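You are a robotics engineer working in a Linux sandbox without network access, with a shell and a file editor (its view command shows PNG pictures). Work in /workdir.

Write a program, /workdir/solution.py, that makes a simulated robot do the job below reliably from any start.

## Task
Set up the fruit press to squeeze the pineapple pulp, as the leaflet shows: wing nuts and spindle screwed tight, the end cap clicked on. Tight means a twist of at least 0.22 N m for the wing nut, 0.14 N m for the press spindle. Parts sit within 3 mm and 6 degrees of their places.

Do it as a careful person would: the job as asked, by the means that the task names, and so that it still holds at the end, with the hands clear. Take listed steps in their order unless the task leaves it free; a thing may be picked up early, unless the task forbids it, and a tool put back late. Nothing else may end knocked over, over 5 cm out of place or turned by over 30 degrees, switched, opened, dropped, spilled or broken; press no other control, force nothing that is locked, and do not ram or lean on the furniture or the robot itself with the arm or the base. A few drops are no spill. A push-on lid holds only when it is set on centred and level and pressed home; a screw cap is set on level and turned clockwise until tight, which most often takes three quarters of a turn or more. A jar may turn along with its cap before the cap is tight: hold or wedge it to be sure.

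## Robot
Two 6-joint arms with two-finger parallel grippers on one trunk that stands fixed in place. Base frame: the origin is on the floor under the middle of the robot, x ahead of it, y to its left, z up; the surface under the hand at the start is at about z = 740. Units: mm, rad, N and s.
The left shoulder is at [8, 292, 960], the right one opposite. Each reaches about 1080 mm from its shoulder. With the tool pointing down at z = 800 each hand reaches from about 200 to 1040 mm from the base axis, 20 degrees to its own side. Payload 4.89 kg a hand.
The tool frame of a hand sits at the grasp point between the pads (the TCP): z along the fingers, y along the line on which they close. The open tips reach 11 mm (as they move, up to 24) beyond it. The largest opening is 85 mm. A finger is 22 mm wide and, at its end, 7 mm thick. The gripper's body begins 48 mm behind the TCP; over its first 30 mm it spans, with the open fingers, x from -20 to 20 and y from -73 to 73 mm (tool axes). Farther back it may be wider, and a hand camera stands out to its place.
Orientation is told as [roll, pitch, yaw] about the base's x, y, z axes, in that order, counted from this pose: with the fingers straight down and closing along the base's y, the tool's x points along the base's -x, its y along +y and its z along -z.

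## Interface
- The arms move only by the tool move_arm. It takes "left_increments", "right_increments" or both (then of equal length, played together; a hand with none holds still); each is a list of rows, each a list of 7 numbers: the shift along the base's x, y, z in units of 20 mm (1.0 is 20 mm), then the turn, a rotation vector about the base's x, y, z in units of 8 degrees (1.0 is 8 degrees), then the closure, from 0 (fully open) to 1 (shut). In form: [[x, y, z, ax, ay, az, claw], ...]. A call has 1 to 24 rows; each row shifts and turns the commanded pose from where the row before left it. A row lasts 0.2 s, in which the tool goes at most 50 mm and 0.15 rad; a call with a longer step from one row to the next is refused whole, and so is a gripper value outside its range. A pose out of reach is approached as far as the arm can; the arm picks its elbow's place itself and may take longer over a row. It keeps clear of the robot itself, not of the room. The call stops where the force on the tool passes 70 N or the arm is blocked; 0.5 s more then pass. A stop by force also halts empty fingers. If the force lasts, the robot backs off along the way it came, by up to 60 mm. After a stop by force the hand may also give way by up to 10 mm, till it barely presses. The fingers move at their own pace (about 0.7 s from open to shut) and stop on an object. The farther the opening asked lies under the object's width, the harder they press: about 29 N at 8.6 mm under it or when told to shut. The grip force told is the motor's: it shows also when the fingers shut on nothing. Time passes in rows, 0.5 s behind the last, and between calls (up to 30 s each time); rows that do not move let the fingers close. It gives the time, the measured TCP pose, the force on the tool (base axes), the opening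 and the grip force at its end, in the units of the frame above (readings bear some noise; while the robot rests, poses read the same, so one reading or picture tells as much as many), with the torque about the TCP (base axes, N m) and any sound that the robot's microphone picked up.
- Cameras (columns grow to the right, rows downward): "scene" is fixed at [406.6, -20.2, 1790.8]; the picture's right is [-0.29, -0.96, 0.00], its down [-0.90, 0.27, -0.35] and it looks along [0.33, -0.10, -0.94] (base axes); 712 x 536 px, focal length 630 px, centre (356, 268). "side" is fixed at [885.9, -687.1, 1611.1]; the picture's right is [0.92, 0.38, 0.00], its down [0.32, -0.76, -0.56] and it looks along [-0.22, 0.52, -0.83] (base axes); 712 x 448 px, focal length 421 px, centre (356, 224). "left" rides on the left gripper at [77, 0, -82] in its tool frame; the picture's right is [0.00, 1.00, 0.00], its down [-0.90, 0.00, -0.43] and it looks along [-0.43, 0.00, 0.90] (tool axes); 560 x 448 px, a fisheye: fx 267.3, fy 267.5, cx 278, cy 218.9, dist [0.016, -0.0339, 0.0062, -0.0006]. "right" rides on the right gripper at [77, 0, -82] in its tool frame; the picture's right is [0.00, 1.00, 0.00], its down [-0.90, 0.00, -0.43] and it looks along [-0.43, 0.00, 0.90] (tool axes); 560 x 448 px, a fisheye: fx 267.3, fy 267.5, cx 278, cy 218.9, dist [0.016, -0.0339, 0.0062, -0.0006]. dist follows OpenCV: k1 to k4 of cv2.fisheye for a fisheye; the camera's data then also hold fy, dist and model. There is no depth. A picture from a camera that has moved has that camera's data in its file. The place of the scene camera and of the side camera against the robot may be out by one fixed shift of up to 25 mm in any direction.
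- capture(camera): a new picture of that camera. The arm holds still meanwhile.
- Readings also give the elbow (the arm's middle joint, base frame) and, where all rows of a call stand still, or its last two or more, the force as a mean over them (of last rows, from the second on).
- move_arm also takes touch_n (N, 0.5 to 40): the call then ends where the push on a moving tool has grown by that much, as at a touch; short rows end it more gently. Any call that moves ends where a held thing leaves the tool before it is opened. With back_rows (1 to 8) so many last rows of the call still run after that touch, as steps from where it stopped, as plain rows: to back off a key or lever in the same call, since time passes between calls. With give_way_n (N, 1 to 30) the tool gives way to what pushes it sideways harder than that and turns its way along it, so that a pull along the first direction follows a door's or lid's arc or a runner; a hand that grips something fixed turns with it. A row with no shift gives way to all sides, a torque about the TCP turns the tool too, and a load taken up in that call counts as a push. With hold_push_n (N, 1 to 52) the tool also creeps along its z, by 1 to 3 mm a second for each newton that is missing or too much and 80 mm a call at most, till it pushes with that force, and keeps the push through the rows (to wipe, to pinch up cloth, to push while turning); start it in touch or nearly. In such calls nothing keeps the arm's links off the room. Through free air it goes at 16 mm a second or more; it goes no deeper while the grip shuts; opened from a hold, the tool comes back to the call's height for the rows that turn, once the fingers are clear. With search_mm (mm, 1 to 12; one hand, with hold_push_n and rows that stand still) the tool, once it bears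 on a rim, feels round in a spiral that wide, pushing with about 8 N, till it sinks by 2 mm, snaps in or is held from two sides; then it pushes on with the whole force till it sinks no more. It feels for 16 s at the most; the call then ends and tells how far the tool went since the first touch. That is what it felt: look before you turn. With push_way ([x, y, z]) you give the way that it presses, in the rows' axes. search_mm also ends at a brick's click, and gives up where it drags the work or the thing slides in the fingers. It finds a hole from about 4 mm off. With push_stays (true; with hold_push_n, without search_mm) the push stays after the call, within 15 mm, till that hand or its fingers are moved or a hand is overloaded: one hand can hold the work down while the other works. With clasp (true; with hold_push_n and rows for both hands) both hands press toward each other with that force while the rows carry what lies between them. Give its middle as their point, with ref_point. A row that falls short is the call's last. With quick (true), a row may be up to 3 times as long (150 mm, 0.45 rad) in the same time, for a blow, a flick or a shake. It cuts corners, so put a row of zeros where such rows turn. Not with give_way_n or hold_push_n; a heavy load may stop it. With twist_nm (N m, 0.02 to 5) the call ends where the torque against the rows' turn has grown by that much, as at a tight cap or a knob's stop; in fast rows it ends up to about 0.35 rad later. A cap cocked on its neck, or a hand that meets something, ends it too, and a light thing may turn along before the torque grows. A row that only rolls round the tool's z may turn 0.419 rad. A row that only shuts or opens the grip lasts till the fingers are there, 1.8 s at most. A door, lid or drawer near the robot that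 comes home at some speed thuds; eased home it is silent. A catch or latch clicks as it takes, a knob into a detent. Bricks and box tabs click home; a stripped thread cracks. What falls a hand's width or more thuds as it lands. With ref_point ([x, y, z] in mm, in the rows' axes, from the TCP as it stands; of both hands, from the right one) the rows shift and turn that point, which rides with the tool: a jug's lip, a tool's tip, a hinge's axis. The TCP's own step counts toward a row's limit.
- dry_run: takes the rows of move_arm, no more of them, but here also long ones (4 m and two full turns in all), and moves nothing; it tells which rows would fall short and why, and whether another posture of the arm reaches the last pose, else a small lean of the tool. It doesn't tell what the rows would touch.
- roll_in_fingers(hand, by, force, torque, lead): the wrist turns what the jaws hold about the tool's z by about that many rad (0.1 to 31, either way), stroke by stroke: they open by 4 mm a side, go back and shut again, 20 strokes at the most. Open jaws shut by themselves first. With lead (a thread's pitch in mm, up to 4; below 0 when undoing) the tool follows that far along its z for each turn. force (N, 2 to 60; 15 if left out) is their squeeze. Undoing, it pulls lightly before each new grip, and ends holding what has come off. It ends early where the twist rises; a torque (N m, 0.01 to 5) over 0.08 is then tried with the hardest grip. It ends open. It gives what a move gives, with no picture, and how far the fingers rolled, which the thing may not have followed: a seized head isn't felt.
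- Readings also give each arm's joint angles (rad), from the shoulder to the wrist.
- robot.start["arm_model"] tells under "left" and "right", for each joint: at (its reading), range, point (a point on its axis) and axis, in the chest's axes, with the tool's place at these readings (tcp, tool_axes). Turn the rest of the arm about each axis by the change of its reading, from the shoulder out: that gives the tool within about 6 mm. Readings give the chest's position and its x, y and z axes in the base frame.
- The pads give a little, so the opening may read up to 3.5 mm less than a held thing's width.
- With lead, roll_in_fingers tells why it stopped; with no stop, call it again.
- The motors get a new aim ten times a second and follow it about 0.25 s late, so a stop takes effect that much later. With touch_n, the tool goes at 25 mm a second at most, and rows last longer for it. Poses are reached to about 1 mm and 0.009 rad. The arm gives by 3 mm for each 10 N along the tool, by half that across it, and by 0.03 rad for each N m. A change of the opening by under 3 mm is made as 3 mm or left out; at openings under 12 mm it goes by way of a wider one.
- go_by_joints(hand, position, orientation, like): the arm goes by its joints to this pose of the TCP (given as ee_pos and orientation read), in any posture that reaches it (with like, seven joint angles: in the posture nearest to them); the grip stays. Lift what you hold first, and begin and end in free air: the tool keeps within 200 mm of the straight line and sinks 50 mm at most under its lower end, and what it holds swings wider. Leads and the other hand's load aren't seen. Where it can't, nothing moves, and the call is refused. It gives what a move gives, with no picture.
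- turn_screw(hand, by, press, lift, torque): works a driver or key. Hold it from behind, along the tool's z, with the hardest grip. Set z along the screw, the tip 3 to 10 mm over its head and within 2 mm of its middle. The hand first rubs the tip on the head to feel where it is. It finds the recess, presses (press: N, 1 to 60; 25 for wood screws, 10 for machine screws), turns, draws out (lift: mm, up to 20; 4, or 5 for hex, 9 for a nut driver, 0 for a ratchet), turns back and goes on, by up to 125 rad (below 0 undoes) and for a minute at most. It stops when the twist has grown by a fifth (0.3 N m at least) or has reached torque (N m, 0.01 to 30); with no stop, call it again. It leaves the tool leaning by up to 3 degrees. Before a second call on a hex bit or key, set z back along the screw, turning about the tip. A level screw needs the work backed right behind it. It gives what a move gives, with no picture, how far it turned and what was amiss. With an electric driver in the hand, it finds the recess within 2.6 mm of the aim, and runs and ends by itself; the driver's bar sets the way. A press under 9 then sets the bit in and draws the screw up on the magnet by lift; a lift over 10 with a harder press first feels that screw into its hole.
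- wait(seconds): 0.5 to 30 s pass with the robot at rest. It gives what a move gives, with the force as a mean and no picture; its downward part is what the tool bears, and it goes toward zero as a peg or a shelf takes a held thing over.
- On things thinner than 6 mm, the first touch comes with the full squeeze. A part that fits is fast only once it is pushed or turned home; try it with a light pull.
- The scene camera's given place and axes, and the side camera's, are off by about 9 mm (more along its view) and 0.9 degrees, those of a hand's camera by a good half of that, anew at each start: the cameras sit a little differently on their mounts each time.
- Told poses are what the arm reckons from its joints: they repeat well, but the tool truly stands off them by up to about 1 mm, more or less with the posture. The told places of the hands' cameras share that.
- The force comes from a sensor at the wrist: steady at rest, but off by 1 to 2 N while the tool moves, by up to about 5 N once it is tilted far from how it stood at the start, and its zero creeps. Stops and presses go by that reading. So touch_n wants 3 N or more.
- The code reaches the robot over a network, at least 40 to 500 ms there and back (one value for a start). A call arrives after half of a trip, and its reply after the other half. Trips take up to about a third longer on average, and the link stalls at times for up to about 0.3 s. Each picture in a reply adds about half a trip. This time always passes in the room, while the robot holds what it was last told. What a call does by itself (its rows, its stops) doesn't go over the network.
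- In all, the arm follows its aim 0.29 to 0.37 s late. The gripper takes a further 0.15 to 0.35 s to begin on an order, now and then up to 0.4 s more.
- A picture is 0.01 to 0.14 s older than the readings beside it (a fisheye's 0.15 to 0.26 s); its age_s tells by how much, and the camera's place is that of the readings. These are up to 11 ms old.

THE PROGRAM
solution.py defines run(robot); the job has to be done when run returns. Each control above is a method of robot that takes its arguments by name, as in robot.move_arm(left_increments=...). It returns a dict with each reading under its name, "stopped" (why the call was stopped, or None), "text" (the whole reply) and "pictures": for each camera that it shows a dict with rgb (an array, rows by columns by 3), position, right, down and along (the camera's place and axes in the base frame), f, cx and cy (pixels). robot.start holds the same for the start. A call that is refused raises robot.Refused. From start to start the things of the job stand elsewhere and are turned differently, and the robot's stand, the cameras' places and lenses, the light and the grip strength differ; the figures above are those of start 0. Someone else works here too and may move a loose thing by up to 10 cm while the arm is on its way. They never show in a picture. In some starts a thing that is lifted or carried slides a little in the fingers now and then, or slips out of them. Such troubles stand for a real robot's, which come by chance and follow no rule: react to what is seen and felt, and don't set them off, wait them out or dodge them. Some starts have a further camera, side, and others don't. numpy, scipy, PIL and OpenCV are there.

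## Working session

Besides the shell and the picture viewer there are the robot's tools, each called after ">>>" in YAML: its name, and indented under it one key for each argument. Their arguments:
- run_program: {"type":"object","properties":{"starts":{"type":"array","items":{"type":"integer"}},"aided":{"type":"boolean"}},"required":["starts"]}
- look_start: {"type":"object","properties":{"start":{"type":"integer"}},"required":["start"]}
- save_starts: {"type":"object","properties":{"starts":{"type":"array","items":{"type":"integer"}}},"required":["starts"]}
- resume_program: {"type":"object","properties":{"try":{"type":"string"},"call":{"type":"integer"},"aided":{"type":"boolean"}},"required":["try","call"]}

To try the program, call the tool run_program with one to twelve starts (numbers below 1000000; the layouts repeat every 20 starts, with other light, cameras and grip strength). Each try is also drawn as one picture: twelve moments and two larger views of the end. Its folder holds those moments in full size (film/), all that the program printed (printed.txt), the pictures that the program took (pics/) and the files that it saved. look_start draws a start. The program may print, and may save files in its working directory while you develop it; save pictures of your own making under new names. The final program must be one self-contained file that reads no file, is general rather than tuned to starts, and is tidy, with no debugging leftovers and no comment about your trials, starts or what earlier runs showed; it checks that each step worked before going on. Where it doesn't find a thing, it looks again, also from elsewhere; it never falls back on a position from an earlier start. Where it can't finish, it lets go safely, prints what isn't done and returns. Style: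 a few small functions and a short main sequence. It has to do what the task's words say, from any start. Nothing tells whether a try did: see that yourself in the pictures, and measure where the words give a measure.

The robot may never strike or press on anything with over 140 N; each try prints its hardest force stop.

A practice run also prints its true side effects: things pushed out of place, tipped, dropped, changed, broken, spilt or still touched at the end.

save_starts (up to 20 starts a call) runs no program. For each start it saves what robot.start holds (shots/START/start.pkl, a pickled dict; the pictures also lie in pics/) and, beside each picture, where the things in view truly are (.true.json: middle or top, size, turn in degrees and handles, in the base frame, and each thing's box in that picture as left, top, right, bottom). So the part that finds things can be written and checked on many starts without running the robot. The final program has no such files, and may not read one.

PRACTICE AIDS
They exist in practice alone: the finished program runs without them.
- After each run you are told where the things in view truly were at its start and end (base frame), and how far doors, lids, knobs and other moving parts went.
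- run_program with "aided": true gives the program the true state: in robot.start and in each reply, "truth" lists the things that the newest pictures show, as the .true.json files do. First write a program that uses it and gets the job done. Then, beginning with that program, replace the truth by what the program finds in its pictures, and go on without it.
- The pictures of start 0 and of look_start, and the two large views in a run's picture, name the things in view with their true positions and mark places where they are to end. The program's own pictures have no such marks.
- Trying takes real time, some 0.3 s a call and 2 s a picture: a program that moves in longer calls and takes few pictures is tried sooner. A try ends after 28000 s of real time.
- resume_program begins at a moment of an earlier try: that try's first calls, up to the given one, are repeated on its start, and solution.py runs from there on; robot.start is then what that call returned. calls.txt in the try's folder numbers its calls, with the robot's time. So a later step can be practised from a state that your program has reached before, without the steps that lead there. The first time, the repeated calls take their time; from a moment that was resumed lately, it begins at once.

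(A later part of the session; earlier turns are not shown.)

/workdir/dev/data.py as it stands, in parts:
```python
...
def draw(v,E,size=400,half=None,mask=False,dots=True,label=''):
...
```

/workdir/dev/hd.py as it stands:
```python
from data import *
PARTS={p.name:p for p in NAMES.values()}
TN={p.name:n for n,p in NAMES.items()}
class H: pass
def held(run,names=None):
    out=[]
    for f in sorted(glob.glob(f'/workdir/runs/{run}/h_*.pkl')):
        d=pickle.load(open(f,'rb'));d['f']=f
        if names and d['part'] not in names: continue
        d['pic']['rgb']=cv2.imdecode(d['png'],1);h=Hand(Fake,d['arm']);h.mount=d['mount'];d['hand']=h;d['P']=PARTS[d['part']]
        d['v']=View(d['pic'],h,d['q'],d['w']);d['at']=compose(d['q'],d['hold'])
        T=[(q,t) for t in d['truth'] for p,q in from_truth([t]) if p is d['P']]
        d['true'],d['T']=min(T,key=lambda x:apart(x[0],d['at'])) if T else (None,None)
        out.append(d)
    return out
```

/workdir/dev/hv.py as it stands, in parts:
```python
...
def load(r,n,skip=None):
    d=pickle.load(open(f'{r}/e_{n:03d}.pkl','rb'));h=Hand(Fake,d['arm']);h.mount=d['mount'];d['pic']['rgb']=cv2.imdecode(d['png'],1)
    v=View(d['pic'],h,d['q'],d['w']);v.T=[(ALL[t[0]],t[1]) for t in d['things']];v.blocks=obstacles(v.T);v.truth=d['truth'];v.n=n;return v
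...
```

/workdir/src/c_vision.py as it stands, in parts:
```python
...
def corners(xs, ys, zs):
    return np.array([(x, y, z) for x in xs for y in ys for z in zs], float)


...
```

>>> run_program:
  starts: [49,56,57,58,59,60,61,62,63,69,74,76]

```text
start 49: the program ran to its end; ended at 1599 s after 651 calls; force stops 0; side effects: none; picture: runs/019_start49/film.png
truly, at the start (base frame, mm): press frame middle [812.0, -89.0, 858.0], turned -107.0 degrees; juice glass middle [589.0, 104.0, 765.0], turned 60.0 degrees; juice pan middle [893.0, 158.0, 753.0], turned -87.0 degrees; perforated sleeve middle [878.0, 291.0, 775.0], turned 84.0 degrees; pineapple pulp bundle middle [631.0, 214.0, 763.0], turned -92.0 degrees; wooden piston middle [732.0, 333.0, 763.0], turned -109.0 degrees; crossbar middle [778.0, -362.0, 752.0], turned -77.0 degrees; thick washer middle [638.0, -295.0, 758.0], turned -96.0 degrees; thick washer middle [633.0, -345.0, 758.0], turned -96.0 degrees; hand wheel middle [903.0, -533.0, 748.0], turned 53.0 degrees; wing nut middle [627.0, -400.0, 758.0], turned -6.0 degrees; wing nut middle [622.0, -450.0, 758.0], turned -6.0 degrees; press spindle middle [890.0, -284.0, 801.0], turned -96.0 degrees; end cap middle [617.0, -496.0, 757.0], turned -96.0 degrees; parts board middle [628.0, -395.0, 748.0], turned -96.0 degrees; small saucer middle [631.0, 214.0, 748.0], turned -92.0 degrees
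truly, at the end (base frame, mm): press frame middle [812.0, -89.0, 858.0], turned -107.0 degrees; juice glass middle [743.0, -68.0, 771.0], turned 58.0 degrees; juice pan middle [829.0, -94.0, 823.0], turned -107.0 degrees; perforated sleeve middle [844.0, -100.0, 849.0], turned 18.0 degrees; pineapple pulp bundle middle [844.0, -99.0, 832.0], turned -124.0 degrees; wooden piston middle [844.0, -100.0, 873.0], turned -127.0 degrees; crossbar middle [843.0, -98.0, 952.0], turned 73.0 degrees; thick washer middle [869.0, -13.0, 960.0], turned -47.0 degrees; thick washer middle [817.0, -186.0, 960.0], turned -78.0 degrees; hand wheel middle [844.0, -98.0, 990.0], turned 81.0 degrees; wing nut middle [870.0, -13.0, 973.0], turned 39.0 degrees; wing nut middle [816.0, -185.0, 973.0], turned 76.0 degrees; press spindle middle [843.0, -98.0, 954.0], turned -24.0 degrees; end cap middle [843.0, -98.0, 1009.0], turned -62.0 degrees; parts board middle [628.0, -395.0, 748.0], turned -96.0 degrees
t836.2 #344 Setback: the wing nut has slipped out of the fingers.

start 56: the program ran to its end; ended at 1326 s after 640 calls; force stops 0; side effects: none; picture: runs/019_start56/film.png
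truly, at the start (base frame, mm): press frame middle [796.0, 40.0, 858.0], turned -85.0 degrees; juice glass middle [608.0, 140.0, 765.0], turned 171.0 degrees; juice pan middle [841.0, 253.0, 753.0], turned 88.0 degrees; perforated sleeve middle [918.0, 396.0, 775.0], turned 6.0 degrees; pineapple pulp bundle middle [661.0, 285.0, 763.0], turned -91.0 degrees; wooden piston middle [643.0, 410.0, 763.0], turned -33.0 degrees; crossbar middle [747.0, -257.0, 752.0], turned -100.0 degrees; thick washer middle [603.0, -169.0, 758.0], turned -87.0 degrees; thick washer middle [605.0, -219.0, 758.0], turned -87.0 degrees; hand wheel middle [862.0, -395.0, 748.0], turned -82.0 degrees; wing nut middle [608.0, -274.0, 758.0], turned 3.0 degrees; wing nut middle [611.0, -324.0, 758.0], turned 3.0 degrees; press spindle middle [878.0, -248.0, 801.0], turned -99.0 degrees; end cap middle [614.0, -371.0, 757.0], turned -87.0 degrees; parts board middle [608.0, -269.0, 748.0], turned -87.0 degrees; small saucer middle [661.0, 285.0, 748.0], turned -91.0 degrees
truly, at the end (base frame, mm): press frame middle [796.0, 41.0, 858.0], turned -85.0 degrees; juice glass middle [726.0, 36.0, 771.0], turned -170.0 degrees; juice pan middle [813.0, 42.0, 823.0], turned -85.0 degrees; perforated sleeve middle [829.0, 43.0, 849.0], turned -20.0 degrees; pineapple pulp bundle middle [829.0, 43.0, 832.0], turned -102.0 degrees; wooden piston middle [829.0, 43.0, 873.0], turned -59.0 degrees; crossbar middle [829.0, 43.0, 952.0], turned -86.0 degrees; thick washer middle [822.0, 134.0, 960.0], turned -84.0 degrees; thick washer middle [836.0, -47.0, 960.0], turned -70.0 degrees; hand wheel middle [830.0, 43.0, 990.0], turned -47.0 degrees; wing nut middle [822.0, 133.0, 973.0], turned 63.0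 degrees; wing nut middle [837.0, -47.0, 973.0], turned 52.0 degrees; press spindle middle [829.0, 43.0, 954.0], turned -39.0 degrees; end cap middle [829.0, 43.0, 1009.0], turned -55.0 degrees; white bearing middle [630.0, -685.0, 758.0], turned -90.0 degrees; parts board middle [608.0, -269.0, 748.0], turned -87.0 degrees
t95.3 #33 Setback: the glass is not where it was.

start 57: the program ran to its end; ended at 988 s after 500 calls; force stops 0; side effects: none; picture: runs/019_start57/film.png
truly, at the start (base frame, mm): press frame middle [645.0, -105.0, 858.0], turned -180.0 degrees; juice glass middle [574.0, 52.0, 765.0], turned 165.0 degrees; juice pan middle [717.0, 155.0, 753.0], turned 1.0 degrees; perforated sleeve middle [859.0, -57.0, 775.0], turned 3.0 degrees; pineapple pulp bundle middle [531.0, 190.0, 763.0], turned -90.0 degrees; wooden piston middle [662.0, 310.0, 763.0], turned -146.0 degrees; crossbar middle [651.0, -408.0, 752.0], turned -87.0 degrees; thick washer middle [511.0, -276.0, 758.0], turned -87.0 degrees; thick washer middle [514.0, -326.0, 758.0], turned -87.0 degrees; hand wheel middle [760.0, -442.0, 748.0], turned -73.0 degrees; wing nut middle [517.0, -381.0, 758.0], turned 3.0 degrees; wing nut middle [520.0, -431.0, 758.0], turned 3.0 degrees; press spindle middle [741.0, -280.0, 801.0], turned -94.0 degrees; end cap middle [523.0, -478.0, 757.0], turned -87.0 degrees; parts board middle [517.0, -376.0, 748.0], turned -87.0 degrees; small saucer middle [531.0, 190.0, 748.0], turned -90.0 degrees
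truly, at the end (base frame, mm): press frame middle [645.0, -105.0, 858.0], turned -179.0 degrees; juice glass middle [644.0, -35.0, 771.0], turned 106.0 degrees; juice pan middle [645.0, -124.0, 823.0], turned -180.0 degrees; perforated sleeve middle [645.0, -140.0, 849.0], turned 18.0 degrees; pineapple pulp bundle middle [644.0, -140.0, 832.0], turned -107.0 degrees; wooden piston middle [644.0, -140.0, 873.0], turned -179.0 degrees; crossbar middle [645.0, -138.0, 952.0], turned 1.0 degrees; thick washer middle [735.0, -138.0, 960.0], turned -73.0 degrees; thick washer middle [555.0, -140.0, 960.0], turned -57.0 degrees; hand wheel middle [645.0, -139.0, 990.0], turned -42.0 degrees; wing nut middle [735.0, -137.0, 973.0], turned 86.0 degrees; wing nut middle [555.0, -139.0, 973.0], turned 93.0 degrees; press spindle middle [645.0, -138.0, 954.0], turned -171.0 degrees; end cap middle [645.0, -138.0, 1009.0], turned -44.0 degrees; parts board middle [517.0, -376.0, 748.0], turned -87.0 degrees; cracker tray middle [615.0, 665.0, 761.0], turned -90.0 degrees
t291.8 #139 Setback: the fingers met something on the way to the crossbar.

start 58: the program ran to its end; ended at 1004 s after 347 calls; force stops 0; side effects: none; picture: runs/019_start58/film.png
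truly, at the start (base frame, mm): press frame middle [691.0, -135.0, 858.0], turned -90.0 degrees; juice glass middle [635.0, 45.0, 765.0], turned 147.0 degrees; juice pan middle [887.0, 124.0, 753.0], turned 47.0 degrees; perforated sleeve middle [900.0, -40.0, 775.0], turned 83.0 degrees; pineapple pulp bundle middle [665.0, 160.0, 763.0], turned -90.0 degrees; wooden piston middle [700.0, 265.0, 763.0], turned -90.0 degrees; crossbar middle [770.0, -378.0, 752.0], turned -76.0 degrees; thick washer middle [642.0, -295.0, 758.0], turned -88.0 degrees; thick washer middle [644.0, -345.0, 758.0], turned -88.0 degrees; hand wheel middle [888.0, -245.0, 748.0], turned 1.0 degrees; wing nut middle [646.0, -400.0, 758.0], turned 2.0 degrees; wing nut middle [648.0, -450.0, 758.0], turned 2.0 degrees; press spindle middle [913.0, -356.0, 801.0], turned -84.0 degrees; end cap middle [650.0, -497.0, 757.0], turned -88.0 degrees; parts board middle [646.0, -395.0, 748.0], turned -88.0 degrees; small saucer middle [665.0, 160.0, 748.0], turned -90.0 degrees
truly, at the end (base frame, mm): press frame middle [691.0, -135.0, 858.0], turned -90.0 degrees; juice glass middle [620.0, -135.0, 771.0], turned 159.0 degrees; juice pan middle [708.0, -135.0, 823.0], turned -90.0 degrees; perforated sleeve middle [724.0, -135.0, 849.0], turned 67.0 degrees; pineapple pulp bundle middle [724.0, -136.0, 832.0], turned -105.0 degrees; wooden piston middle [724.0, -136.0, 873.0], turned -115.0 degrees; crossbar middle [724.0, -134.0, 952.0], turned 91.0 degrees; thick washer middle [725.0, -45.0, 960.0], turned -78.0 degrees; thick washer middle [725.0, -225.0, 960.0], turned -73.0 degrees; hand wheel middle [888.0, -245.0, 748.0], turned 1.0 degrees; wing nut middle [650.0, -398.0, 757.0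], turned -1.0 degrees; wing nut middle [648.0, -450.0, 758.0], turned 2.0 degrees; press spindle middle [913.0, -356.0, 801.0], turned -84.0 degrees; end cap middle [650.0, -497.0, 757.0], turned -88.0 degrees; parts board middle [646.0, -395.0, 748.0], turned -88.0 degrees
t410.7 #201 Setback: the wing nut has slipped out of the fingers.
t982.7 #342 Stopped: the wing nut is not to be seen. Not done: wing nut, wing nut, spindle, wheel, cap.

start 59: the program ran to its end; ended at 1073 s after 556 calls; force stops 0; side effects: none; picture: runs/019_start59/film.png
truly, at the start (base frame, mm): press frame middle [791.0, -30.0, 858.0], turned -90.0 degrees; juice glass middle [629.0, 33.0, 765.0], turned -94.0 degrees; juice pan middle [857.0, 218.0, 753.0], turned -121.0 degrees; perforated sleeve middle [929.0, 386.0, 775.0], turned 87.0 degrees; pineapple pulp bundle middle [592.0, 277.0, 763.0], turned -110.0 degrees; wooden piston middle [806.0, 372.0, 763.0], turned 95.0 degrees; crossbar middle [530.0, -371.0, 752.0], turned -85.0 degrees; thick washer middle [626.0, -90.0, 758.0], turned -94.0 degrees; thick washer middle [622.0, -140.0, 758.0], turned -94.0 degrees; hand wheel middle [749.0, -337.0, 748.0], turned -84.0 degrees; wing nut middle [619.0, -195.0, 758.0], turned -4.0 degrees; wing nut middle [616.0, -245.0, 758.0], turned -4.0 degrees; press spindle middle [835.0, -201.0, 801.0], turned -83.0 degrees; end cap middle [612.0, -292.0, 757.0], turned -94.0 degrees; parts board middle [619.0, -190.0, 748.0], turned -94.0 degrees; small saucer middle [592.0, 277.0, 748.0], turned -110.0 degrees
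truly, at the end (base frame, mm): press frame middle [791.0, -30.0, 858.0], turned -90.0 degrees; juice glass middle [720.0, -30.0, 771.0], turned -65.0 degrees; juice pan middle [808.0, -31.0, 823.0], turned -91.0 degrees; perforated sleeve middle [824.0, -31.0, 849.0], turned 56.0 degrees; pineapple pulp bundle middle [824.0, -31.0, 832.0], turned -125.0 degrees; wooden piston middle [824.0, -32.0, 873.0], turned 65.0 degrees; crossbar middle [824.0, -31.0, 952.0], turned 90.0 degrees; thick washer middle [825.0, 59.0, 960.0], turned -89.0 degrees; thick washer middle [824.0, -121.0, 960.0], turned -93.0 degrees; hand wheel middle [824.0, -31.0, 990.0], turned -69.0 degrees; wing nut middle [825.0, 59.0, 973.0], turned 60.0 degrees; wing nut middle [823.0, -121.0, 973.0], turned 87.0 degrees; press spindle middle [824.0, -31.0, 954.0], turned -58.0 degrees; end cap middle [824.0, -31.0, 1009.0], turned -75.0 degrees; white bearing middle [580.0, -685.0, 758.0], turned -90.0 degrees; small saucer middle [592.0, 277.0, 748.0], turned -110.0 degrees

start 60: the program ran to its end; ended at 1136 s after 501 calls; force stops 0; side effects: none; picture: runs/019_start60/film.png
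truly, at the start (base frame, mm): press frame middle [684.0, -99.0, 858.0], turned -84.0 degrees; juice glass middle [500.0, -140.0, 765.0], turned -139.0 degrees; juice pan middle [939.0, 59.0, 753.0], turned 106.0 degrees; perforated sleeve middle [922.0, 236.0, 775.0], turned -169.0 degrees; pineapple pulp bundle middle [653.0, 175.0, 763.0], turned -93.0 degrees; wooden piston middle [670.0, 306.0, 763.0], turned 176.0 degrees; crossbar middle [656.0, -380.0, 752.0], turned -99.0 degrees; thick washer middle [533.0, -286.0, 758.0], turned -84.0 degrees; thick washer middle [538.0, -336.0, 758.0], turned -84.0 degrees; hand wheel middle [805.0, -484.0, 748.0], turned 174.0 degrees; wing nut middle [543.0, -390.0, 758.0], turned 6.0 degrees; wing nut middle [548.0, -440.0, 758.0], turned 6.0 degrees; press spindle middle [775.0, -323.0, 801.0], turned -113.0 degrees; end cap middle [553.0, -487.0, 757.0], turned -84.0 degrees; parts board middle [543.0, -385.0, 748.0], turned -84.0 degrees; small saucer middle [653.0, 175.0, 748.0], turned -93.0 degrees
truly, at the end (base frame, mm): press frame middle [684.0, -99.0, 858.0], turned -84.0 degrees; juice glass middle [613.0, -106.0, 771.0], turned -148.0 degrees; juice pan middle [702.0, -97.0, 823.0], turned -85.0 degrees; perforated sleeve middle [718.0, -96.0, 849.0], turned 167.0 degrees; pineapple pulp bundle middle [717.0, -96.0, 832.0], turned -104.0 degrees; wooden piston middle [718.0, -95.0, 873.0], turned 150.0 degrees; crossbar middle [717.0, -95.0, 952.0], turned 96.0 degrees; thick washer middle [708.0, -6.0, 960.0], turned -54.0 degrees; thick washer middle [727.0, -185.0, 960.0], turned -57.0 degrees; hand wheel middle [718.0, -94.0, 990.0], turned -150.0 degrees; wing nut middle [708.0, -6.0, 973.0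], turned 94.0 degrees; wing nut middle [726.0, -185.0, 973.0], turned 78.0 degrees; press spindle middle [717.0, -95.0, 954.0], turned -36.0 degrees; end cap middle [717.0, -95.0, 1009.0], turned -39.0 degrees; parts board middle [543.0, -385.0, 748.0], turned -84.0 degrees; cracker tray middle [615.0, 665.0, 761.0], turned -90.0 degrees
t148.3 #58 Setback: the pan has slipped out of the fingers.

start 61: the program ran to its end; ended at 940 s after 466 calls; force stops 0; side effects: none; picture: runs/019_start61/film.png
truly, at the start (base frame, mm): press frame middle [661.0, 0.0, 858.0], turned -89.0 degrees; juice glass middle [505.0, 167.0, 765.0], turned 93.0 degrees; juice pan middle [812.0, 241.0, 753.0], turned -64.0 degrees; perforated sleeve middle [755.0, 413.0, 775.0], turned -10.0 degrees; pineapple pulp bundle middle [531.0, 283.0, 763.0], turned -96.0 degrees; wooden piston middle [594.0, 404.0, 763.0], turned -96.0 degrees; crossbar middle [486.0, -367.0, 752.0], turned 85.0 degrees; thick washer middle [563.0, -221.0, 758.0], turned -85.0 degrees; thick washer middle [568.0, -270.0, 758.0], turned -85.0 degrees; hand wheel middle [729.0, -401.0, 748.0], turned -121.0 degrees; wing nut middle [573.0, -325.0, 758.0], turned 5.0 degrees; wing nut middle [578.0, -375.0, 758.0], turned 5.0 degrees; press spindle middle [719.0, -194.0, 801.0], turned -115.0 degrees; end cap middle [582.0, -422.0, 757.0], turned -85.0 degrees; parts board middle [573.0, -320.0, 748.0], turned -85.0 degrees; spindle block middle [719.0, -194.0, 762.0], turned -115.0 degrees
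truly, at the end (base frame, mm): press frame middle [661.0, 0.0, 858.0], turned -89.0 degrees; juice glass middle [590.0, -2.0, 771.0], turned 109.0 degrees; juice pan middle [677.0, 0.0, 823.0], turned -89.0 degrees; perforated sleeve middle [694.0, 1.0, 849.0], turned -54.0 degrees; pineapple pulp bundle middle [694.0, 0.0, 832.0], turned -126.0 degrees; wooden piston middle [693.0, 1.0, 873.0], turned -140.0 degrees; crossbar middle [694.0, 1.0, 952.0], turned -90.0 degrees; thick washer middle [692.0, 91.0, 960.0], turned -77.0 degrees; thick washer middle [695.0, -89.0, 960.0], turned -74.0 degrees; hand wheel middle [694.0, 1.0, 990.0], turned -82.0 degrees; wing nut middle [692.0, 90.0, 973.0], turned 99.0 degrees; wing nut middle [695.0, -89.0, 973.0], turned 85.0 degrees; press spindle middle [694.0, 1.0, 954.0], turned 166.0 degrees; end cap middle [694.0, 1.0, 1009.0], turned -45.0 degrees; white bearing middle [530.0, -685.0, 758.0], turned -90.0 degrees; parts board middle [573.0, -320.0, 748.0], turned -85.0 degrees

start 62: the program ran to its end; ended at 957 s after 486 calls; force stops 0; side effects: none; picture: runs/019_start62/film.png
truly, at the start (base frame, mm): press frame middle [671.0, -164.0, 858.0], turned -95.0 degrees; juice glass middle [469.0, -66.0, 765.0], turned -124.0 degrees; juice pan middle [715.0, 80.0, 753.0], turned 167.0 degrees; perforated sleeve middle [896.0, 186.0, 775.0], turned -5.0 degrees; pineapple pulp bundle middle [510.0, 156.0, 763.0], turned -94.0 degrees; wooden piston middle [717.0, 233.0, 763.0], turned -169.0 degrees; crossbar middle [616.0, -427.0, 752.0], turned -95.0 degrees; thick washer middle [533.0, -336.0, 758.0], turned -96.0 degrees; thick washer middle [527.0, -386.0, 758.0],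 turned -96.0 degrees; hand wheel middle [785.0, -495.0, 748.0], turned -105.0 degrees; wing nut middle [521.0, -441.0, 758.0], turned -6.0 degrees; wing nut middle [516.0, -491.0, 758.0], turned -6.0 degrees; press spindle middle [734.0, -340.0, 801.0], turned -79.0 degrees; end cap middle [511.0, -537.0, 757.0], turned -96.0 degrees; parts board middle [522.0, -436.0, 748.0], turned -96.0 degrees; spindle block middle [734.0, -340.0, 762.0], turned -79.0 degrees
truly, at the end (base frame, mm): press frame middle [670.0, -164.0, 858.0], turned -95.0 degrees; juice glass middle [600.0, -158.0, 771.0], turned -159.0 degrees; juice pan middle [687.0, -166.0, 823.0], turned -95.0 degrees; perforated sleeve middle [704.0, -168.0, 849.0], turned -41.0 degrees; pineapple pulp bundle middle [703.0, -168.0, 832.0], turned -114.0 degrees; wooden piston middle [704.0, -168.0, 873.0], turned 156.0 degrees; crossbar middle [703.0, -167.0, 952.0], turned 85.0 degrees; thick washer middle [712.0, -78.0, 960.0], turned -83.0 degrees; thick washer middle [695.0, -258.0, 960.0], turned -78.0 degrees; hand wheel middle [703.0, -167.0, 990.0], turned -85.0 degrees; wing nut middle [712.0, -78.0, 973.0], turned 80.0 degrees; wing nut middle [695.0, -257.0, 973.0], turned 75.0 degrees; press spindle middle [703.0, -167.0, 954.0], turned -4.0 degrees; end cap middle [703.0, -167.0, 1009.0], turned -51.0 degrees; parts board middle [522.0, -436.0, 748.0], turned -96.0 degrees; cracker tray middle [565.0, 615.0, 761.0], turned -90.0 degrees

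start 63: the program ran to its end; ended at 1229 s after 460 calls; force stops 0; side effects: none; picture: runs/019_start63/film.png
truly, at the start (base frame, mm): press frame middle [647.0, -149.0, 858.0], turned 102.0 degrees; juice glass middle [469.0, -266.0, 765.0], turned 69.0 degrees; juice pan middle [701.0, 83.0, 753.0], turned -103.0 degrees; perforated sleeve middle [756.0, 240.0, 775.0], turned -55.0 degrees; pineapple pulp bundle middle [491.0, 98.0, 763.0], turned -91.0 degrees; wooden piston middle [637.0, 248.0, 763.0], turned -78.0 degrees; crossbar middle [619.0, -441.0, 752.0], turned -94.0 degrees; thick washer middle [505.0, -355.0, 758.0], turned -88.0 degrees; thick washer middle [506.0, -405.0, 758.0], turned -88.0 degrees; hand wheel middle [730.0, -533.0, 748.0], turned 130.0 degrees; wing nut middle [508.0, -460.0, 758.0], turned 2.0 degrees; wing nut middle [509.0, -510.0, 758.0], turned 2.0 degrees; press spindle middle [717.0, -364.0, 801.0], turned -76.0 degrees; end cap middle [511.0, -557.0, 757.0], turned -88.0 degrees; parts board middle [508.0, -455.0, 748.0], turned -88.0 degrees; small saucer middle [491.0, 98.0, 748.0], turned -91.0 degrees
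truly, at the end (base frame, mm): press frame middle [647.0, -149.0, 858.0], turned 102.0 degrees; juice glass middle [716.0, -135.0, 771.0], turned 81.0 degrees; juice pan middle [630.0, -152.0, 823.0], turned 102.0 degrees; perforated sleeve middle [614.0, -155.0, 849.0], turned -88.0 degrees; pineapple pulp bundle middle [614.0, -156.0, 832.0], turned -109.0 degrees; wooden piston middle [614.0, -155.0, 873.0], turned -111.0 degrees; crossbar middle [613.0, -155.0, 952.0], turned 102.0 degrees; thick washer middle [633.0, -244.0, 960.0], turned -75.0 degrees; thick washer middle [595.0, -68.0, 960.0], turned -50.0 degrees; hand wheel middle [730.0, -533.0, 748.0], turned 130.0 degrees; wing nut middle [633.0, -244.0, 975.0], turned -75.0 degrees; wing nut middle [510.0, -520.0, 758.0], turned 2.0 degrees; press spindle middle [717.0, -364.0, 801.0], turned -76.0 degrees; end cap middle [511.0, -567.0, 757.0], turned -88.0 degrees; parts board middle [508.0, -463.0, 748.0], turned -88.0 degrees; cracker tray middle [565.0, 615.0, 761.0], turned -90.0 degrees
t384.6 #196 Setback: the fingers met something on the way to the wing nut.
t631.7 #309 Setback: the wing nut has come off its thread.
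t1210.6 #455 Stopped: the wing nut is not to be seen. Not done: wing nut, wing nut, spindle, wheel, cap.

start 69: the program ran to its end; ended at 1422 s after 612 calls; force stops 0; side effects: none; picture: runs/019_start69/film.png
truly, at the start (base frame, mm): press frame middle [812.0, -89.0, 858.0], turned -107.0 degrees; juice glass middle [589.0, 104.0, 765.0], turned 60.0 degrees; juice pan middle [893.0, 158.0, 753.0], turned -87.0 degrees; perforated sleeve middle [878.0, 291.0, 775.0], turned 84.0 degrees; pineapple pulp bundle middle [631.0, 214.0, 763.0], turned -92.0 degrees; wooden piston middle [732.0, 333.0, 763.0], turned -109.0 degrees; crossbar middle [778.0, -362.0, 752.0], turned -77.0 degrees; thick washer middle [638.0, -295.0, 758.0], turned -96.0 degrees; thick washer middle [633.0, -345.0, 758.0], turned -96.0 degrees; hand wheel middle [903.0, -533.0, 748.0], turned 53.0 degrees; wing nut middle [627.0, -400.0, 758.0], turned -6.0 degrees; wing nut middle [622.0, -450.0, 758.0], turned -6.0 degrees; press spindle middle [890.0, -284.0, 801.0], turned -96.0 degrees; end cap middle [617.0, -496.0, 757.0], turned -96.0 degrees; small saucer middle [631.0, 214.0, 748.0], turned -92.0 degrees; parts board middle [628.0, -395.0, 748.0], turned -96.0 degrees
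truly, at the end (base frame, mm): press frame middle [811.0, -89.0, 858.0], turned -107.0 degrees; juice glass middle [744.0, -68.0, 771.0], turned 58.0 degrees; juice pan middle [828.0, -93.0, 823.0], turned -107.0 degrees; perforated sleeve middle [844.0, -98.0, 849.0], turned 21.0 degrees; pineapple pulp bundle middle [843.0, -99.0, 832.0], turned -124.0 degrees; wooden piston middle [844.0, -98.0, 873.0], turned -126.0 degrees; crossbar middle [843.0, -98.0, 952.0], turned 73.0 degrees; thick washer middle [870.0, -12.0, 960.0], turned -56.0 degrees; thick washer middle [816.0, -185.0, 960.0], turned -78.0 degrees; hand wheel middle [843.0, -98.0, 990.0], turned 81.0 degrees; wing nut middle [869.0, -13.0, 973.0], turned 3.0 degrees; wing nut middle [816.0, -185.0, 973.0], turned 88.0 degrees; press spindle middle [843.0, -98.0, 954.0], turned -29.0 degrees; end cap middle [843.0, -98.0, 1009.0], turned -62.0 degrees; parts board middle [628.0, -395.0, 748.0], turned -96.0 degrees

start 74: the program ran to its end; ended at 1234 s after 607 calls; force stops 0; side effects: none; picture: runs/019_start74/film.png
truly, at the start (base frame, mm): press frame middle [771.0, 58.0, 858.0], turned -71.0 degrees; juice glass middle [592.0, 463.0, 765.0], turned -100.0 degrees; juice pan middle [857.0, 301.0, 753.0], turned -84.0 degrees; perforated sleeve middle [789.0, 446.0, 775.0], turned 162.0 degrees; pineapple pulp bundle middle [630.0, 278.0, 763.0], turned -91.0 degrees; wooden piston middle [682.0, 465.0, 763.0], turned -94.0 degrees; crossbar middle [749.0, -246.0, 752.0], turned -91.0 degrees; thick washer middle [655.0, -126.0, 758.0], turned -93.0 degrees; thick washer middle [653.0, -176.0, 758.0], turned -93.0 degrees; hand wheel middle [869.0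, -269.0, 748.0], turned -125.0 degrees; wing nut middle [650.0, -231.0, 758.0], turned -3.0 degrees; wing nut middle [647.0, -281.0, 758.0], turned -3.0 degrees; press spindle middle [887.0, -158.0, 801.0], turned -88.0 degrees; end cap middle [644.0, -328.0, 757.0], turned -93.0 degrees; parts board middle [650.0, -226.0, 748.0], turned -93.0 degrees; small saucer middle [630.0, 279.0, 748.0], turned -91.0 degrees
truly, at the end (base frame, mm): press frame middle [771.0, 58.0, 858.0], turned -71.0 degrees; juice glass middle [702.0, 36.0, 771.0], turned -96.0 degrees; juice pan middle [786.0, 63.0, 823.0], turned -72.0 degrees; perforated sleeve middle [803.0, 69.0, 849.0], turned 135.0 degrees; pineapple pulp bundle middle [802.0, 68.0, 832.0], turned -103.0 degrees; wooden piston middle [802.0, 69.0, 873.0], turned -120.0 degrees; crossbar middle [802.0, 69.0, 952.0], turned -71.0 degrees; thick washer middle [773.0, 154.0, 960.0], turned -86.0 degrees; thick washer middle [831.0, -17.0, 960.0], turned -90.0 degrees; hand wheel middle [803.0, 68.0, 990.0], turned -106.0 degrees; wing nut middle [773.0, 154.0, 973.0], turned 56.0 degrees; wing nut middle [831.0, -16.0, 973.0], turned 51.0 degrees; press spindle middle [802.0, 69.0, 954.0], turned -15.0 degrees; end cap middle [802.0, 69.0, 1009.0], turned -70.0 degrees; white bearing middle [630.0, -635.0, 758.0], turned -90.0 degrees; white bearing middle [680.0, -635.0, 758.0], turned -90.0 degrees

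start 76: the program ran to its end; ended at 1873 s after 748 calls; force stops 0; side effects: none; picture: runs/019_start76/film.png
truly, at the start (base frame, mm): press frame middle [796.0, 40.0, 858.0], turned -85.0 degrees; juice glass middle [608.0, 140.0, 765.0], turned 171.0 degrees; juice pan middle [841.0, 253.0, 753.0], turned 88.0 degrees; perforated sleeve middle [918.0, 396.0, 775.0], turned 6.0 degrees; pineapple pulp bundle middle [661.0, 285.0, 763.0], turned -91.0 degrees; wooden piston middle [643.0, 410.0, 763.0], turned -33.0 degrees; crossbar middle [747.0, -257.0, 752.0], turned -100.0 degrees; thick washer middle [603.0, -169.0, 758.0], turned -87.0 degrees; thick washer middle [605.0, -219.0, 758.0], turned -87.0 degrees; hand wheel middle [862.0, -395.0, 748.0], turned -82.0 degrees; wing nut middle [608.0, -274.0, 758.0], turned 3.0 degrees; wing nut middle [611.0, -324.0, 758.0], turned 3.0 degrees; press spindle middle [878.0, -248.0, 801.0], turned -99.0 degrees; end cap middle [614.0, -371.0, 757.0], turned -87.0 degrees; parts board middle [608.0, -269.0, 748.0], turned -87.0 degrees; spindle block middle [878.0, -248.0, 762.0], turned -99.0 degrees
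truly, at the end (base frame, mm): press frame middle [796.0, 39.0, 858.0], turned -86.0 degrees; juice glass middle [725.0, 35.0, 771.0], turned -169.0 degrees; juice pan middle [813.0, 41.0, 823.0], turned -86.0 degrees; perforated sleeve middle [830.0, 42.0, 849.0], turned -20.0 degrees; pineapple pulp bundle middle [830.0, 42.0, 832.0], turned -106.0 degrees; wooden piston middle [830.0, 42.0, 873.0], turned -59.0 degrees; crossbar middle [828.0, 42.0, 952.0], turned -86.0 degrees; thick washer middle [822.0, 132.0, 960.0], turned -84.0 degrees; thick washer middle [836.0, -48.0, 960.0], turned -71.0 degrees; hand wheel middle [829.0, 42.0, 990.0], turned -47.0 degrees; wing nut middle [822.0, 132.0, 973.0], turned 58.0 degrees; wing nut middle [835.0, -48.0, 973.0], turned -142.0 degrees; press spindle middle [828.0, 42.0, 954.0], turned -39.0 degrees; end cap middle [828.0, 42.0, 1009.0], turned -57.0 degrees; white bearing middle [630.0, -685.0, 758.0], turned -90.0 degrees; parts board middle [608.0, -269.0, 748.0], turned -87.0 degrees
t663.9 #290 Setback: the wing nut has slipped out of the fingers.
t795.3 #325 Setback: the wing nut has slipped out of the fingers.
t926.3 #361 Setback: the wing nut has slipped out of the fingers.
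```

```bash
cd /workdir; python3 dev/tq.py 019; echo; grep -n -A12 '^== wing nut' runs/019_start58/log.txt | head -24 | cut -c1-260 | sed 's/-0\.0\b/0/g;s/\b0\.0\b/0/g'; grep -E 'candidates' runs/019_start58/log.txt | cut -c1-200
```

```text
49 wingL k24 dz+0.6 M0.40 g28 w[17, 18, 42] | wing k12 dz+0.5 M0.37 g30 w[17, 18] | spinL k23 dz+0.2 M0.37 g30
56 wing k12 dz+0.6 M0.44 g24 w[17, 18] | wingL k24 dz-0.3 M0.38 g24 w[17, 18, 42] | spinL k23 dz-0.6 M0.41 g24
57 wing k12 dz-0.1 M0.53 g23 w[16, 17, 18] | wing k12 dz-0.1 M0.45 g23 w[16, 17, 18] | spin k7 dz-1.1 M0.26 g23
58 
59 wing k12 dz+1.1 M0.39 g31 w[17, 18] | wing k12 dz+0.2 M0.40 g32 w[16, 17, 18] | spinL k23 dz+0.1 M0.28 g32
60 wing k12 dz+0.1 M0.38 g30 w[17, 18] | wing k12 dz+0.3 M0.46 g30 w[17, 18] | spin k7 dz+0.1 M0.25 g31
61 wing k12 dz+1.1 M0.50 g25 w[16, 17, 18] | wing k12 dz+1.2 M0.48 g25 w[17, 18] | spin k7 dz-1.6 M0.32 g25
62 wing k12 dz+0.0 M0.45 g38 w[17, 18] | wing k12 dz+0.8 M0.44 g38 w[17, 18] | spin k7 dz-1.1 M0.25 g38
63 
69 wingL k24 dz+1.8 M0.42 g35 w[17, 18, 42] | wing k12 dz+1.6 M0.41 g41 w[17, 18] | spinL k23 dz-0.7 M0.25 g42
74 wing k12 dz-0.2 M0.47 g20 w[16, 17, 18] | wingL k24 dz+1.7 M0.36 g20 w[17, 18, 42] | spinL k23 dz-0.4 M0.25 g20
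76 wing k12 dz-0.2 M0.41 g23 w[17, 18] | wingL k23 dz-0.7 M0.39 g22 w[17, 40] | spinL k23 dz-0.5 M0.35 g24 w[29, 30]

304:== wing nut at [646 -401 748 0 0 2]: right grasp[0 0 27.4 0 0 0] yaw 105
305-#192 t401.1 R 17r d[-145.5 -211.8 -206.9] a[-0.2 -0.1 -2.6] -> [646.0 -401.6 833.9][0 -0.2 2.4] F[-0.1 0.4 -0.3] M[-0.06 -0.02 0.01] w34.0 g0.0
306-#193 capture right
307-   locate wing nut in 1 spread 8 shares [0.74 0.74] [645.7 -400.7 748.0 3.0] moved[-0.1 0.2 0.7] 
308-#194 t402.7 R 2r d[-0.3 0.9 -24.5] a[0 0.2 0.6] -> [645.7 -400.8 809.9][0 0 3.0] F[-0.3 0.5 -0.3] M[-0.05 -0.04 0.00] w34.0 g0.0
309-#195 t405.1 R 8r d[0 0.1 -34.5] a[0 0 0] touch_n=6 -> [645.3 -400.8 775.5][0 0 3.0] F[-0.4 0.4 -0.1] M[-0.03 -0.09 0.00] w34.0 g0.0
310-#196 t406.7 R 1r d[0 0 0] a[0 0 0] -> [645.3 -400.8 775.5][0 0 3.0] F[-0.4 0.5 -0.1] M[-0.08 -0.11 0.01] w18.0 g42.4
311-#197 capture right
312-   hold wing nut share 0.41 stay 0.42 [0.4 0 -27.5 0 0 0]  at[645.7 -400.8 748.0 0 0 3.0] 
313-#198 t408.9 R 4r d[0.4 0.1 44.9] a[0 0 0] -> [645.9 -400.1 820.2][0 0 3.0] F[-0.7 0.4 -1.6] M[-0.05 -0.11 -0.02] w18.0 g42.9
314-#199 t410.7 R 19r d[27.2 371.8 219.8] a[0 0 102.1] -> [652.4 -312.8 890.4][0 0.2 26.9] F[-0.2 0.3 -1.0] M[-0.02 -0.05 -0.01] w6.4 g0.2 stopped in row 6 (right hand): the held thing left the tool; the commanded pose is now the measured one
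315-#201 capture scene
316-PRINT Setback: the wing nut has slipped out of the fingers.
   candidates wing nut spread 140 22s 0.61/0.42[635 -397 758]t60 0.60/0.32[665 -254 750]t0 0.58/0.33[631 -339 756]t0 0.57/0.35[609 -199 820]t0 
   candidates wing nut spread 22 11s 0.44/0.27[634 -396 758]t0 0.41/0.25[638 -396 757]t29 0.36/0.22[622 -415 750]t0 0.36/0.21[641 -417 750]t0 
   candidates wing nut spread 22 13s 0.43/0.24[646 -253 750]t19 0.43/0.26[646 -253 747]t18 0.42/0.21[665 -255 750]t0 0.42/0.22[645 -256 750]t0 
   candidates wing nut spread 22 11s 0.51/0.33[638 -334 751]t45 0.47/0.29[635 -339 750]t0 0.44/0.26[636 -334 761]t20 0.43/0.26[644 -319 751]t6 
   candidates wing nut spread 22 12s 0.47/0.30[617 -179 756]t0 0.47/0.32[616 -177 750]t0 0.44/0.28[616 -186 744]t21 0.39/0.25[632 -177 756]t0 
   candidates wing nut spread (350, 620) 73s 0.74/0.44[645 497 756]t0 0.72/0.41[645 497 756]t0 0.70/0.39[815 498 756]t0 0.69/0.38[814 498 756]t0 
   candidates wing nut spread 22 8s 0.57/0.36[653 490 750]t0 0.57/0.38[642 490 755]t4 0.56/0.38[647 490 755]t4 0.55/0.38[647 490 756]t3 
   candidates wing nut spread 22 7s 0.57/0.41[814 492 751]t10 0.50/0.35[813 490 750]t6 0.50/0.31[813 491 750]t0 0.49/0.33[791 490 750]t4 
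   candidates wing nut spread 22 8s 0.51/0.31[690 497 750]t0 0.51/0.30[655 488 750]t0 0.51/0.29[661 496 750]t0 0.51/0.28[672 496 750]t0 
   candidates wing nut spread 22 8s 0.54/0.35[629 490 750]t0 0.54/0.34[616 490 750]t0 0.52/0.35[633 490 751]t7 0.52/0.35[639 491 748]t7 
```

```bash
cd /workdir && awk '/^#(19[0-6]|29[0-9]|30[0-9]) /' runs/019_start63/log.txt | cut -c1-250 | sed 's/-0\.0\b/0/g;s/\b0\.0\b/0/g;s/ d\[0 0 0\]//;s/ a\[0 0 0\]//'; grep -E 'candidates|^== wing|locate wing|lower.* wing|hold wing' runs/019_start63/log.txt | cut -c1-190 | head -20
```

```text
#190 capture right
#191 t375.4 R 7r d[58.1 49.2 3.5] -> [655.7 -18.6 1039.9][0.2 -0.2 17.1] F[-0.4 0.3 0.2] M[-0.04 -0.08 0.00] w34.3 g0.1
#192 capture right
#193 t381.3 R 22r d[-147.7 -440.9 -206.5] a[-0.3 0.2 -15.5] -> [507.7 -458.4 834.4][0.1 0.2 1.5] F[0 0.8 0.3] M[-0.09 0.00 -0.01] w34.3 g0.0
#194 capture right
#195 t382.6 R 2r d[-0.2 -0.6 -25.0] a[-0.1 -0.2 0.5] -> [507.3 -459.7 809.2][-0.3 -0.1 2.0] F[-0.1 0.5 0.8] M[-0.06 0.00 -0.01] w34.3 g0.1
#196 t384.6 R 8r d[0.2 0.7 -33.8] a[0.3 0.1 0] touch_n=6 -> [507.4 -458.9 782.7][-0.2 -0.1 2.0] F[0 0.4 0.7] M[-0.02 0.00 0.00] w34.3 g0.1 stopped in row 8 (right hand): the force on the tool changed by as much as was asked; 
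#290 t597.1 R 7r d[0 0.2 -0.5] a[0 0 -135.4] twist_nm=0.16 -> [632.8 -243.6 1001.4][-0.1 -0.1 -79.7] F[1.5 -1.3 1.9] M[-0.08 -0.08 0.00] w6.5 g1.2
#291 t598.8 R 1r -> [632.6 -243.3 1000.9][0.2 0 -79.5] F[0.3 0.7 -0.1] M[-0.09 0.03 -0.01] w58.8 g0.0
#292 t601.2 R 9r d[0 -0.2 0] a[0 0 180.0] -> [632.6 -243.0 1001.1][-0.2 0 100.8] F[-0.4 0.3 -0.1] M[-0.05 -0.06 -0.01] w58.8 g0.1
#293 t602.0 R 1r d[0 -0.5 -2.0] a[0 0.2 -0.5] -> [633.1 -243.3 998.6][0.3 0.3 100.2] F[0.2 0.4 0.1] M[-0.04 0.01 0.00] w58.8 g0.1
#294 t603.7 R 1r -> [632.8 -243.3 998.6][0.4 0.3 100.2] F[-1.7 0.1 0.3] M[-0.08 0.09 0.01] w18.0 g31.7
#295 t606.2 R 9r d[0 0.2 -0.6] a[0 0 -180.0] twist_nm=0.16 -> [632.5 -243.7 998.0][0 0.3 -79.8] F[0.2 0 -0.1] M[-0.03 0.06 0.02] w17.7 g31.1
#296 t608.4 R 1r -> [632.5 -243.7 998.0][0 0.3 -79.8] F[0.7 0.5 -0.7] M[-0.06 0.10 -0.01] w58.0 g0.2
#297 t610.9 R 9r d[0 -0.2 0] a[0 0 180.0] -> [632.7 -243.7 997.9][0.4 0.1 100.0] F[0.3 0.7 -0.5] M[-0.12 0.03 -0.02] w58.0 g0.0
#298 t611.7 R 1r d[-0.1 0.1 0.1] a[0.2 -0.4 0.1] -> [632.5 -243.7 998.1][-0.1 -0.2 100.4] F[-0.1 0.1 -0.4] M[-0.02 -0.03 0.00] w58.0 g0.0
#299 t613.4 R 1r -> [632.5 -243.8 998.0][-0.1 -0.2 100.4] F[-0.6 0.5 -0.4] M[-0.08 -0.03 -0.02] w17.7 g32.1
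#300 t615.8 R 9r d[0 0.2 -0.6] a[0 0 -180.0] twist_nm=0.16 -> [632.7 -243.3 997.3][-0.2 -0.1 -79.9] F[0.4 0.8 0.1] M[-0.10 0.03 0.02] w17.7 g31.6
#301 t617.9 R 1r -> [632.7 -243.3 997.3][-0.2 -0.1 -79.9] F[0.3 0.7 -0.1] M[-0.10 0.04 -0.01] w58.0 g0.1
#302 t620.3 R 9r d[0 -0.2 0] a[0 0 180.0] -> [633.0 -243.6 997.3][-0.2 -0.2 100.1] F[0.7 0.5 -0.6] M[-0.06 0.09 -0.03] w58.0 g0.2
#303 t621.2 R 1r d[-0.4 0 0] a[-0.2 0.1 0] -> [633.0 -243.5 997.5][-0.2 -0.1 100.1] F[0.3 0.5 -0.2] M[-0.07 0.03 -0.02] w58.0 g0.0
#304 t622.8 R 1r -> [632.6 -243.9 998.0][0.1 0.1 100.0] F[0.5 -0.4 2.4] M[-0.09 0.04 -0.04] w17.7 g31.9
#305 t625.3 R 9r d[0 0.2 -0.6] a[0 0 -180.0] twist_nm=0.16 -> [632.5 -242.9 997.1][-0.1 0.2 -80.0] F[0.5 0.6 2.7] M[-0.12 0.01 0.02] w17.7 g31.5
#306 t626.7 R 1r -> [632.8 -243.7 996.6][-0.1 0.2 -80.0] F[0 0.2 -0.1] M[-0.01 0.00 -0.02] w58.8 g0.0
#307 t629.2 R 9r d[0 -0.2 0] a[0 0 180.0] -> [632.8 -243.6 995.9][0.2 0 100.2] F[0.3 0.2 -0.1] M[-0.04 0.04 -0.01] w58.8 g0.2
#308 t630.0 R 1r d[-0.3 0.1 1.2] a[0 -0.2 -0.2] -> [632.7 -243.5 997.0][0.1 0 100.0] F[-0.2 0.6 -0.3] M[-0.08 -0.04 -0.02] w58.8 g0.1
#309 t631.7 R 1r -> [632.2 -243.2 999.4][-0.2 0.1 99.9] F[-1.1 1.6 5.3] M[-0.07 0.06 -0.02] w6.5 g0.8
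== wing nut at [508 -460 748 0 0 2]: right grasp[0.0 0.0 27.4 0.0 0.0 0.0] yaw 102
   locate wing nut in 1 spread 8 shares [0.74 0.73] [507.5 -459.0 748.0 2.0] moved[-0.5 0.5 0.4] 
   candidates wing nut spread 140 14s 1.14/0.70[502 -430 758]t0 1.08/0.72[501 -430 757]t2 1.06/0.63[501 -430 750]t0 1.05/0.72[501 -430 757]t3 
   candidates wing nut spread 22 11s 1.06/0.63[501 -430 758]t0 0.99/0.64[501 -430 758]t3 0.98/0.64[501 -430 758]t3 0.98/0.66[501 -430 758]t1 
== wing nut at [501 -430 748 0 0 2]: right grasp[0.0 0.0 27.4 0.0 0.0 0.0] yaw 102
   locate wing nut in 1 spread 8 shares [0.80 0.80] [501.5 -429.9 748.0 2.1] moved[0.2 0.3 -0.3] 
   hold wing nut share 0.40 stay 0.38 [0.1 0.0 -31.8 0.0 0.0 0.0]  at[501.5 -430.0 748.0 0.2 0.0 2.1] 
   hold wing nut share 0.52 stay 0.36 [0.1 0.0 -31.8 0.0 0.0 0.0]  at[583.3 -223.0 1008.1 -0.5 -0.1 101.7] 
   hold wing nut share 0.45 stay 0.45 [0.1 0.0 -31.8 0.0 0.0 0.0]  at[670.7 -203.8 1008.0 0.1 0.2 101.7] 
   hold wing nut share 0.48 stay 0.45 [0.1 0.0 -31.8 0.0 0.0 0.0]  at[631.5 -243.4 996.1 0.2 -0.3 101.6] 
   lower wing nut goal[632.2 -243.2 993.8 0.0 0.0 101.7]
   lowered wing nut True off[0.5 -0.4 8.3 0.0 0.2 -0.1]
   candidates wing nut spread 140 35s 0.66/0.46[694 -328 751]t10 0.65/0.39[719 -323 750]t0 0.64/0.38[695 -327 756]t0 0.64/0.44[693 -326 763]t4 
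   candidates wing nut spread 22 11s 0.58/0.38[694 -331 750]t0 0.57/0.38[694 -331 751]t12 0.56/0.37[694 -331 752]t11 0.55/0.35[695 -332 749]t8 
   candidates wing nut spread 22 11s 0.52/0.36[696 -327 756]t0 0.50/0.33[698 -329 750]t0 0.50/0.32[724 -325 750]t0 0.49/0.33[724 -324 751]t9 
   candidates wing nut spread 22 11s 0.61/0.44[512 -357 747]t10 0.53/0.31[511 -355 750]t0 0.51/0.32[513 -349 758]t0 0.50/0.32[526 -346 750]t0 
   candidates wing nut spread 22 12s 0.58/0.41[510 -358 747]t19 0.56/0.36[508 -350 753]t24 0.51/0.31[515 -334 750]t0 0.50/0.32[509 -350 758]t20 
   candidates wing nut spread (350, 620) 77s 0.66/0.35[610 496 758]t0 0.65/0.34[550 497 756]t0 0.65/0.34[632 496 756]t0 0.65/0.33[548 497 750]t0 
   candidates wing nut spread 22 8s 0.50/0.31[596 491 750]t0 0.48/0.33[595 489 753]t7 0.48/0.31[595 490 751]t9 0.47/0.31[596 491 750]t6 
   candidates wing nut spread 22 7s 0.47/0.30[572 492 750]t0 0.42/0.25[530 492 750]t0 0.42/0.28[545 491 750]t9 0.42/0.27[534 491 750]t6 
```

```bash
cd /workdir && ls runs/019_start58/ | grep -E '^(o_2[0-2]|e_2[0-2])' | tr '\n' ' '; cd dev && cat > v7.py <<'E'
from hv import *
r,part=sys.argv[1],sys.argv[2];at=np.array(list(map(float,sys.argv[3].split(','))));ims=[]
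for n in map(int,sys.argv[4:]):
    v=load('/workdir/runs/'+r,n);rr=float(part)
    E=np.c_[at+corners((-rr,rr),(-rr,rr),(0,)),np.tile([1,0,0,0,0,0,0],(4,1))];ims.append(draw(v,E,300,dots=False,label=str(n)))
cv2.imwrite('/tmp/m.png',np.hstack(ims))
E
grep -n -E 'capture (right|left)' ../runs/019_start58/log.txt | awk -F'#' '{split($2,a," "); if(a[1]>200&&a[1]<235) printf a[1]" "}'; echo; grep -B9 -A1 'PRINT Setback' ../runs/019_start76/log.txt | cut -c1-250 | sed 's/-0\.0\b/0/g;s/\b0\.0\b/0/g;s/ d\[0 0 0\]//;s/ a\[0 0 0\]//' | grep -v capture
```

```text
e_207.pkl e_209.pkl e_211.pkl e_216.pkl e_221.pkl e_225.pkl o_225_cand.jpg 207 209 211 216 221 225 230 234 
   locate wing nut in 1 spread 8 shares [0.80 0.80] [611.4 -324.3 748.0 3.2] moved[-0.1 0.1 0] 
#284 t657.0 R 2r d[0.1 0.2 -23.8] a[-0.1 0.2 0] -> [608.2 -324.3 810.3][-0.3 -7.9 3.2] F[-0.2 0.7 0] M[-0.10 -0.02 -0.02] w34.1 g0.1
#285 t659.6 R 8r d[0.3 -0.1 -34.6] a[0.3 -0.1 0.1] touch_n=6 -> [608.2 -324.6 776.0][0.1 -8.1 3.2] F[0.1 0.3 0.1] M[-0.02 0.03 0.00] w34.1 g0.1
#286 t661.3 R 1r -> [608.3 -324.7 776.0][0.1 -8.1 3.2] F[0.1 0.2 -0.1] M[-0.02 0.01 0.00] w18.0 g23.9
   hold wing nut share 0.46 stay 0.43 [-0.9 0 -28.2 0 8.0 0]  at[611.4 -324.5 748.0 0.1 -0.1 3.2] 
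#288 t663.9 R 4r d[0.2 0.3 44.7] a[-0.1 0.1 0.1] -> [608.2 -324.4 820.1][0.1 -8.1 3.2] F[-0.4 0.6 0] M[-0.09 -0.06 -0.05] w5.9 g0.1 stopped in row 4 (right hand): the held thing left the tool; the commanded pose is now the measured one
PRINT Setback: the wing nut has slipped out of the fingers.
#291 t669.8 L 2r -> [430.6 479.8 1079.7][0.1 0 -0.2] F[-0.6 -0.2 -0.2] M[0.02 -0.07 0.00] w58.0 g0.2
--
   locate wing nut in 1 spread 8 shares [0.75 0.75] [612.1 -331.1 748.0 2.5] moved[0.1 -0.4 -0.4] 
#319 t788.1 R 2r d[1.4 -0.8 -23.3] a[0 0.2 -0.6] -> [609.1 -330.6 810.1][-0.4 -7.9 2.6] F[0 0.4 -0.1] M[-0.03 0.01 -0.02] w34.4 g0.1
#320 t790.7 R 8r d[0.1 -0.6 -34.4] a[0.4 -0.1 0] touch_n=6 -> [609.1 -331.5 775.6][0 -8.2 2.6] F[-0.6 0.2 0] M[0.01 -0.09 0.00] w34.4 g0.1
#321 t792.6 R 1r -> [609.3 -331.6 775.6][0.2 -7.8 2.5] F[-0.4 0.6 0.1] M[-0.07 -0.09 -0.01] w18.0 g23.7
   hold wing nut share 0.55 stay 0.53 [-1.0 0 -27.7 0 8.0 0]  at[612.1 -331.4 748.0 0.2 0.2 2.5] 
#323 t795.3 R 5r d[-0.1 0.4 45.1] a[-0.2 -0.2 0] -> [608.4 -331.3 812.7][0 -8.2 2.6] F[0 0.8 -0.4] M[-0.09 -0.03 -0.02] w5.3 g0.1 stopped in row 5 (right hand): the held thing left the tool; the commanded pose is now the measured one
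PRINT Setback: the wing nut has slipped out of the fingers.
#326 t801.2 L 2r -> [430.6 479.8 1079.7][0.1 0 -0.2] F[-0.1 0 -0.3] M[0.00 -0.02 -0.01] w85.2 g0.0
--
   locate wing nut in 1 spread 8 shares [0.70 0.70] [612.3 -333.5 748.0 6.3] moved[0.2 -0.5 0.1] 
#354 t917.1 R 2r d[-0.3 0 -23.6] a[0 0 0.1] -> [608.5 -333.9 810.1][0 -8.0 6.1] F[-0.3 0.3 0.2] M[0.01 -0.06 0.00] w34.1 g0.1
#355 t919.7 R 8r d[0.9 0.1 -34.4] a[0 0 0.2] touch_n=6 -> [609.4 -333.3 775.9][0 -8.0 6.1] F[-0.5 -0.1 0.3] M[0.02 -0.06 0.00] w34.1 g0.1
#356 t921.4 R 1r -> [609.4 -333.3 776.0][0 -8.0 6.1] F[-0.2 -0.2 0.5] M[0.03 -0.05 0.00] w18.0 g23.8
   hold wing nut share 0.58 stay 0.54 [-1.1 0 -28.1 0 8.0 0]  at[612.2 -333.0 748.0 0 0 6.1] 
#358 t924.1 R 4r d[0 -0.5 44.7] a[0 0 0.2] -> [609.9 -334.5 820.6][0 -8.0 6.6] F[-0.3 0 -0.4] M[0.01 -0.05 0.00] w18.0 g23.8
#359 t926.3 R 19r d[197.2 330.6 219.4] a[0 0 58.0] -> [692.4 -195.1 819.8][0.2 -7.6 30.8] F[0.2 -0.4 0.2] M[0.08 0.02 -0.01] w5.9 g0.0 stopped in row 7 (right hand): the held thing left the tool; the commanded pose is now the measured one
PRINT Setback: the wing nut has slipped out of the fingers.
#362 t932.2 L 2r -> [430.6 479.7 1079.7][0.1 0 -0.2] F[0 0 -0.3] M[-0.01 -0.01 -0.02] w85.2 g0.0
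```

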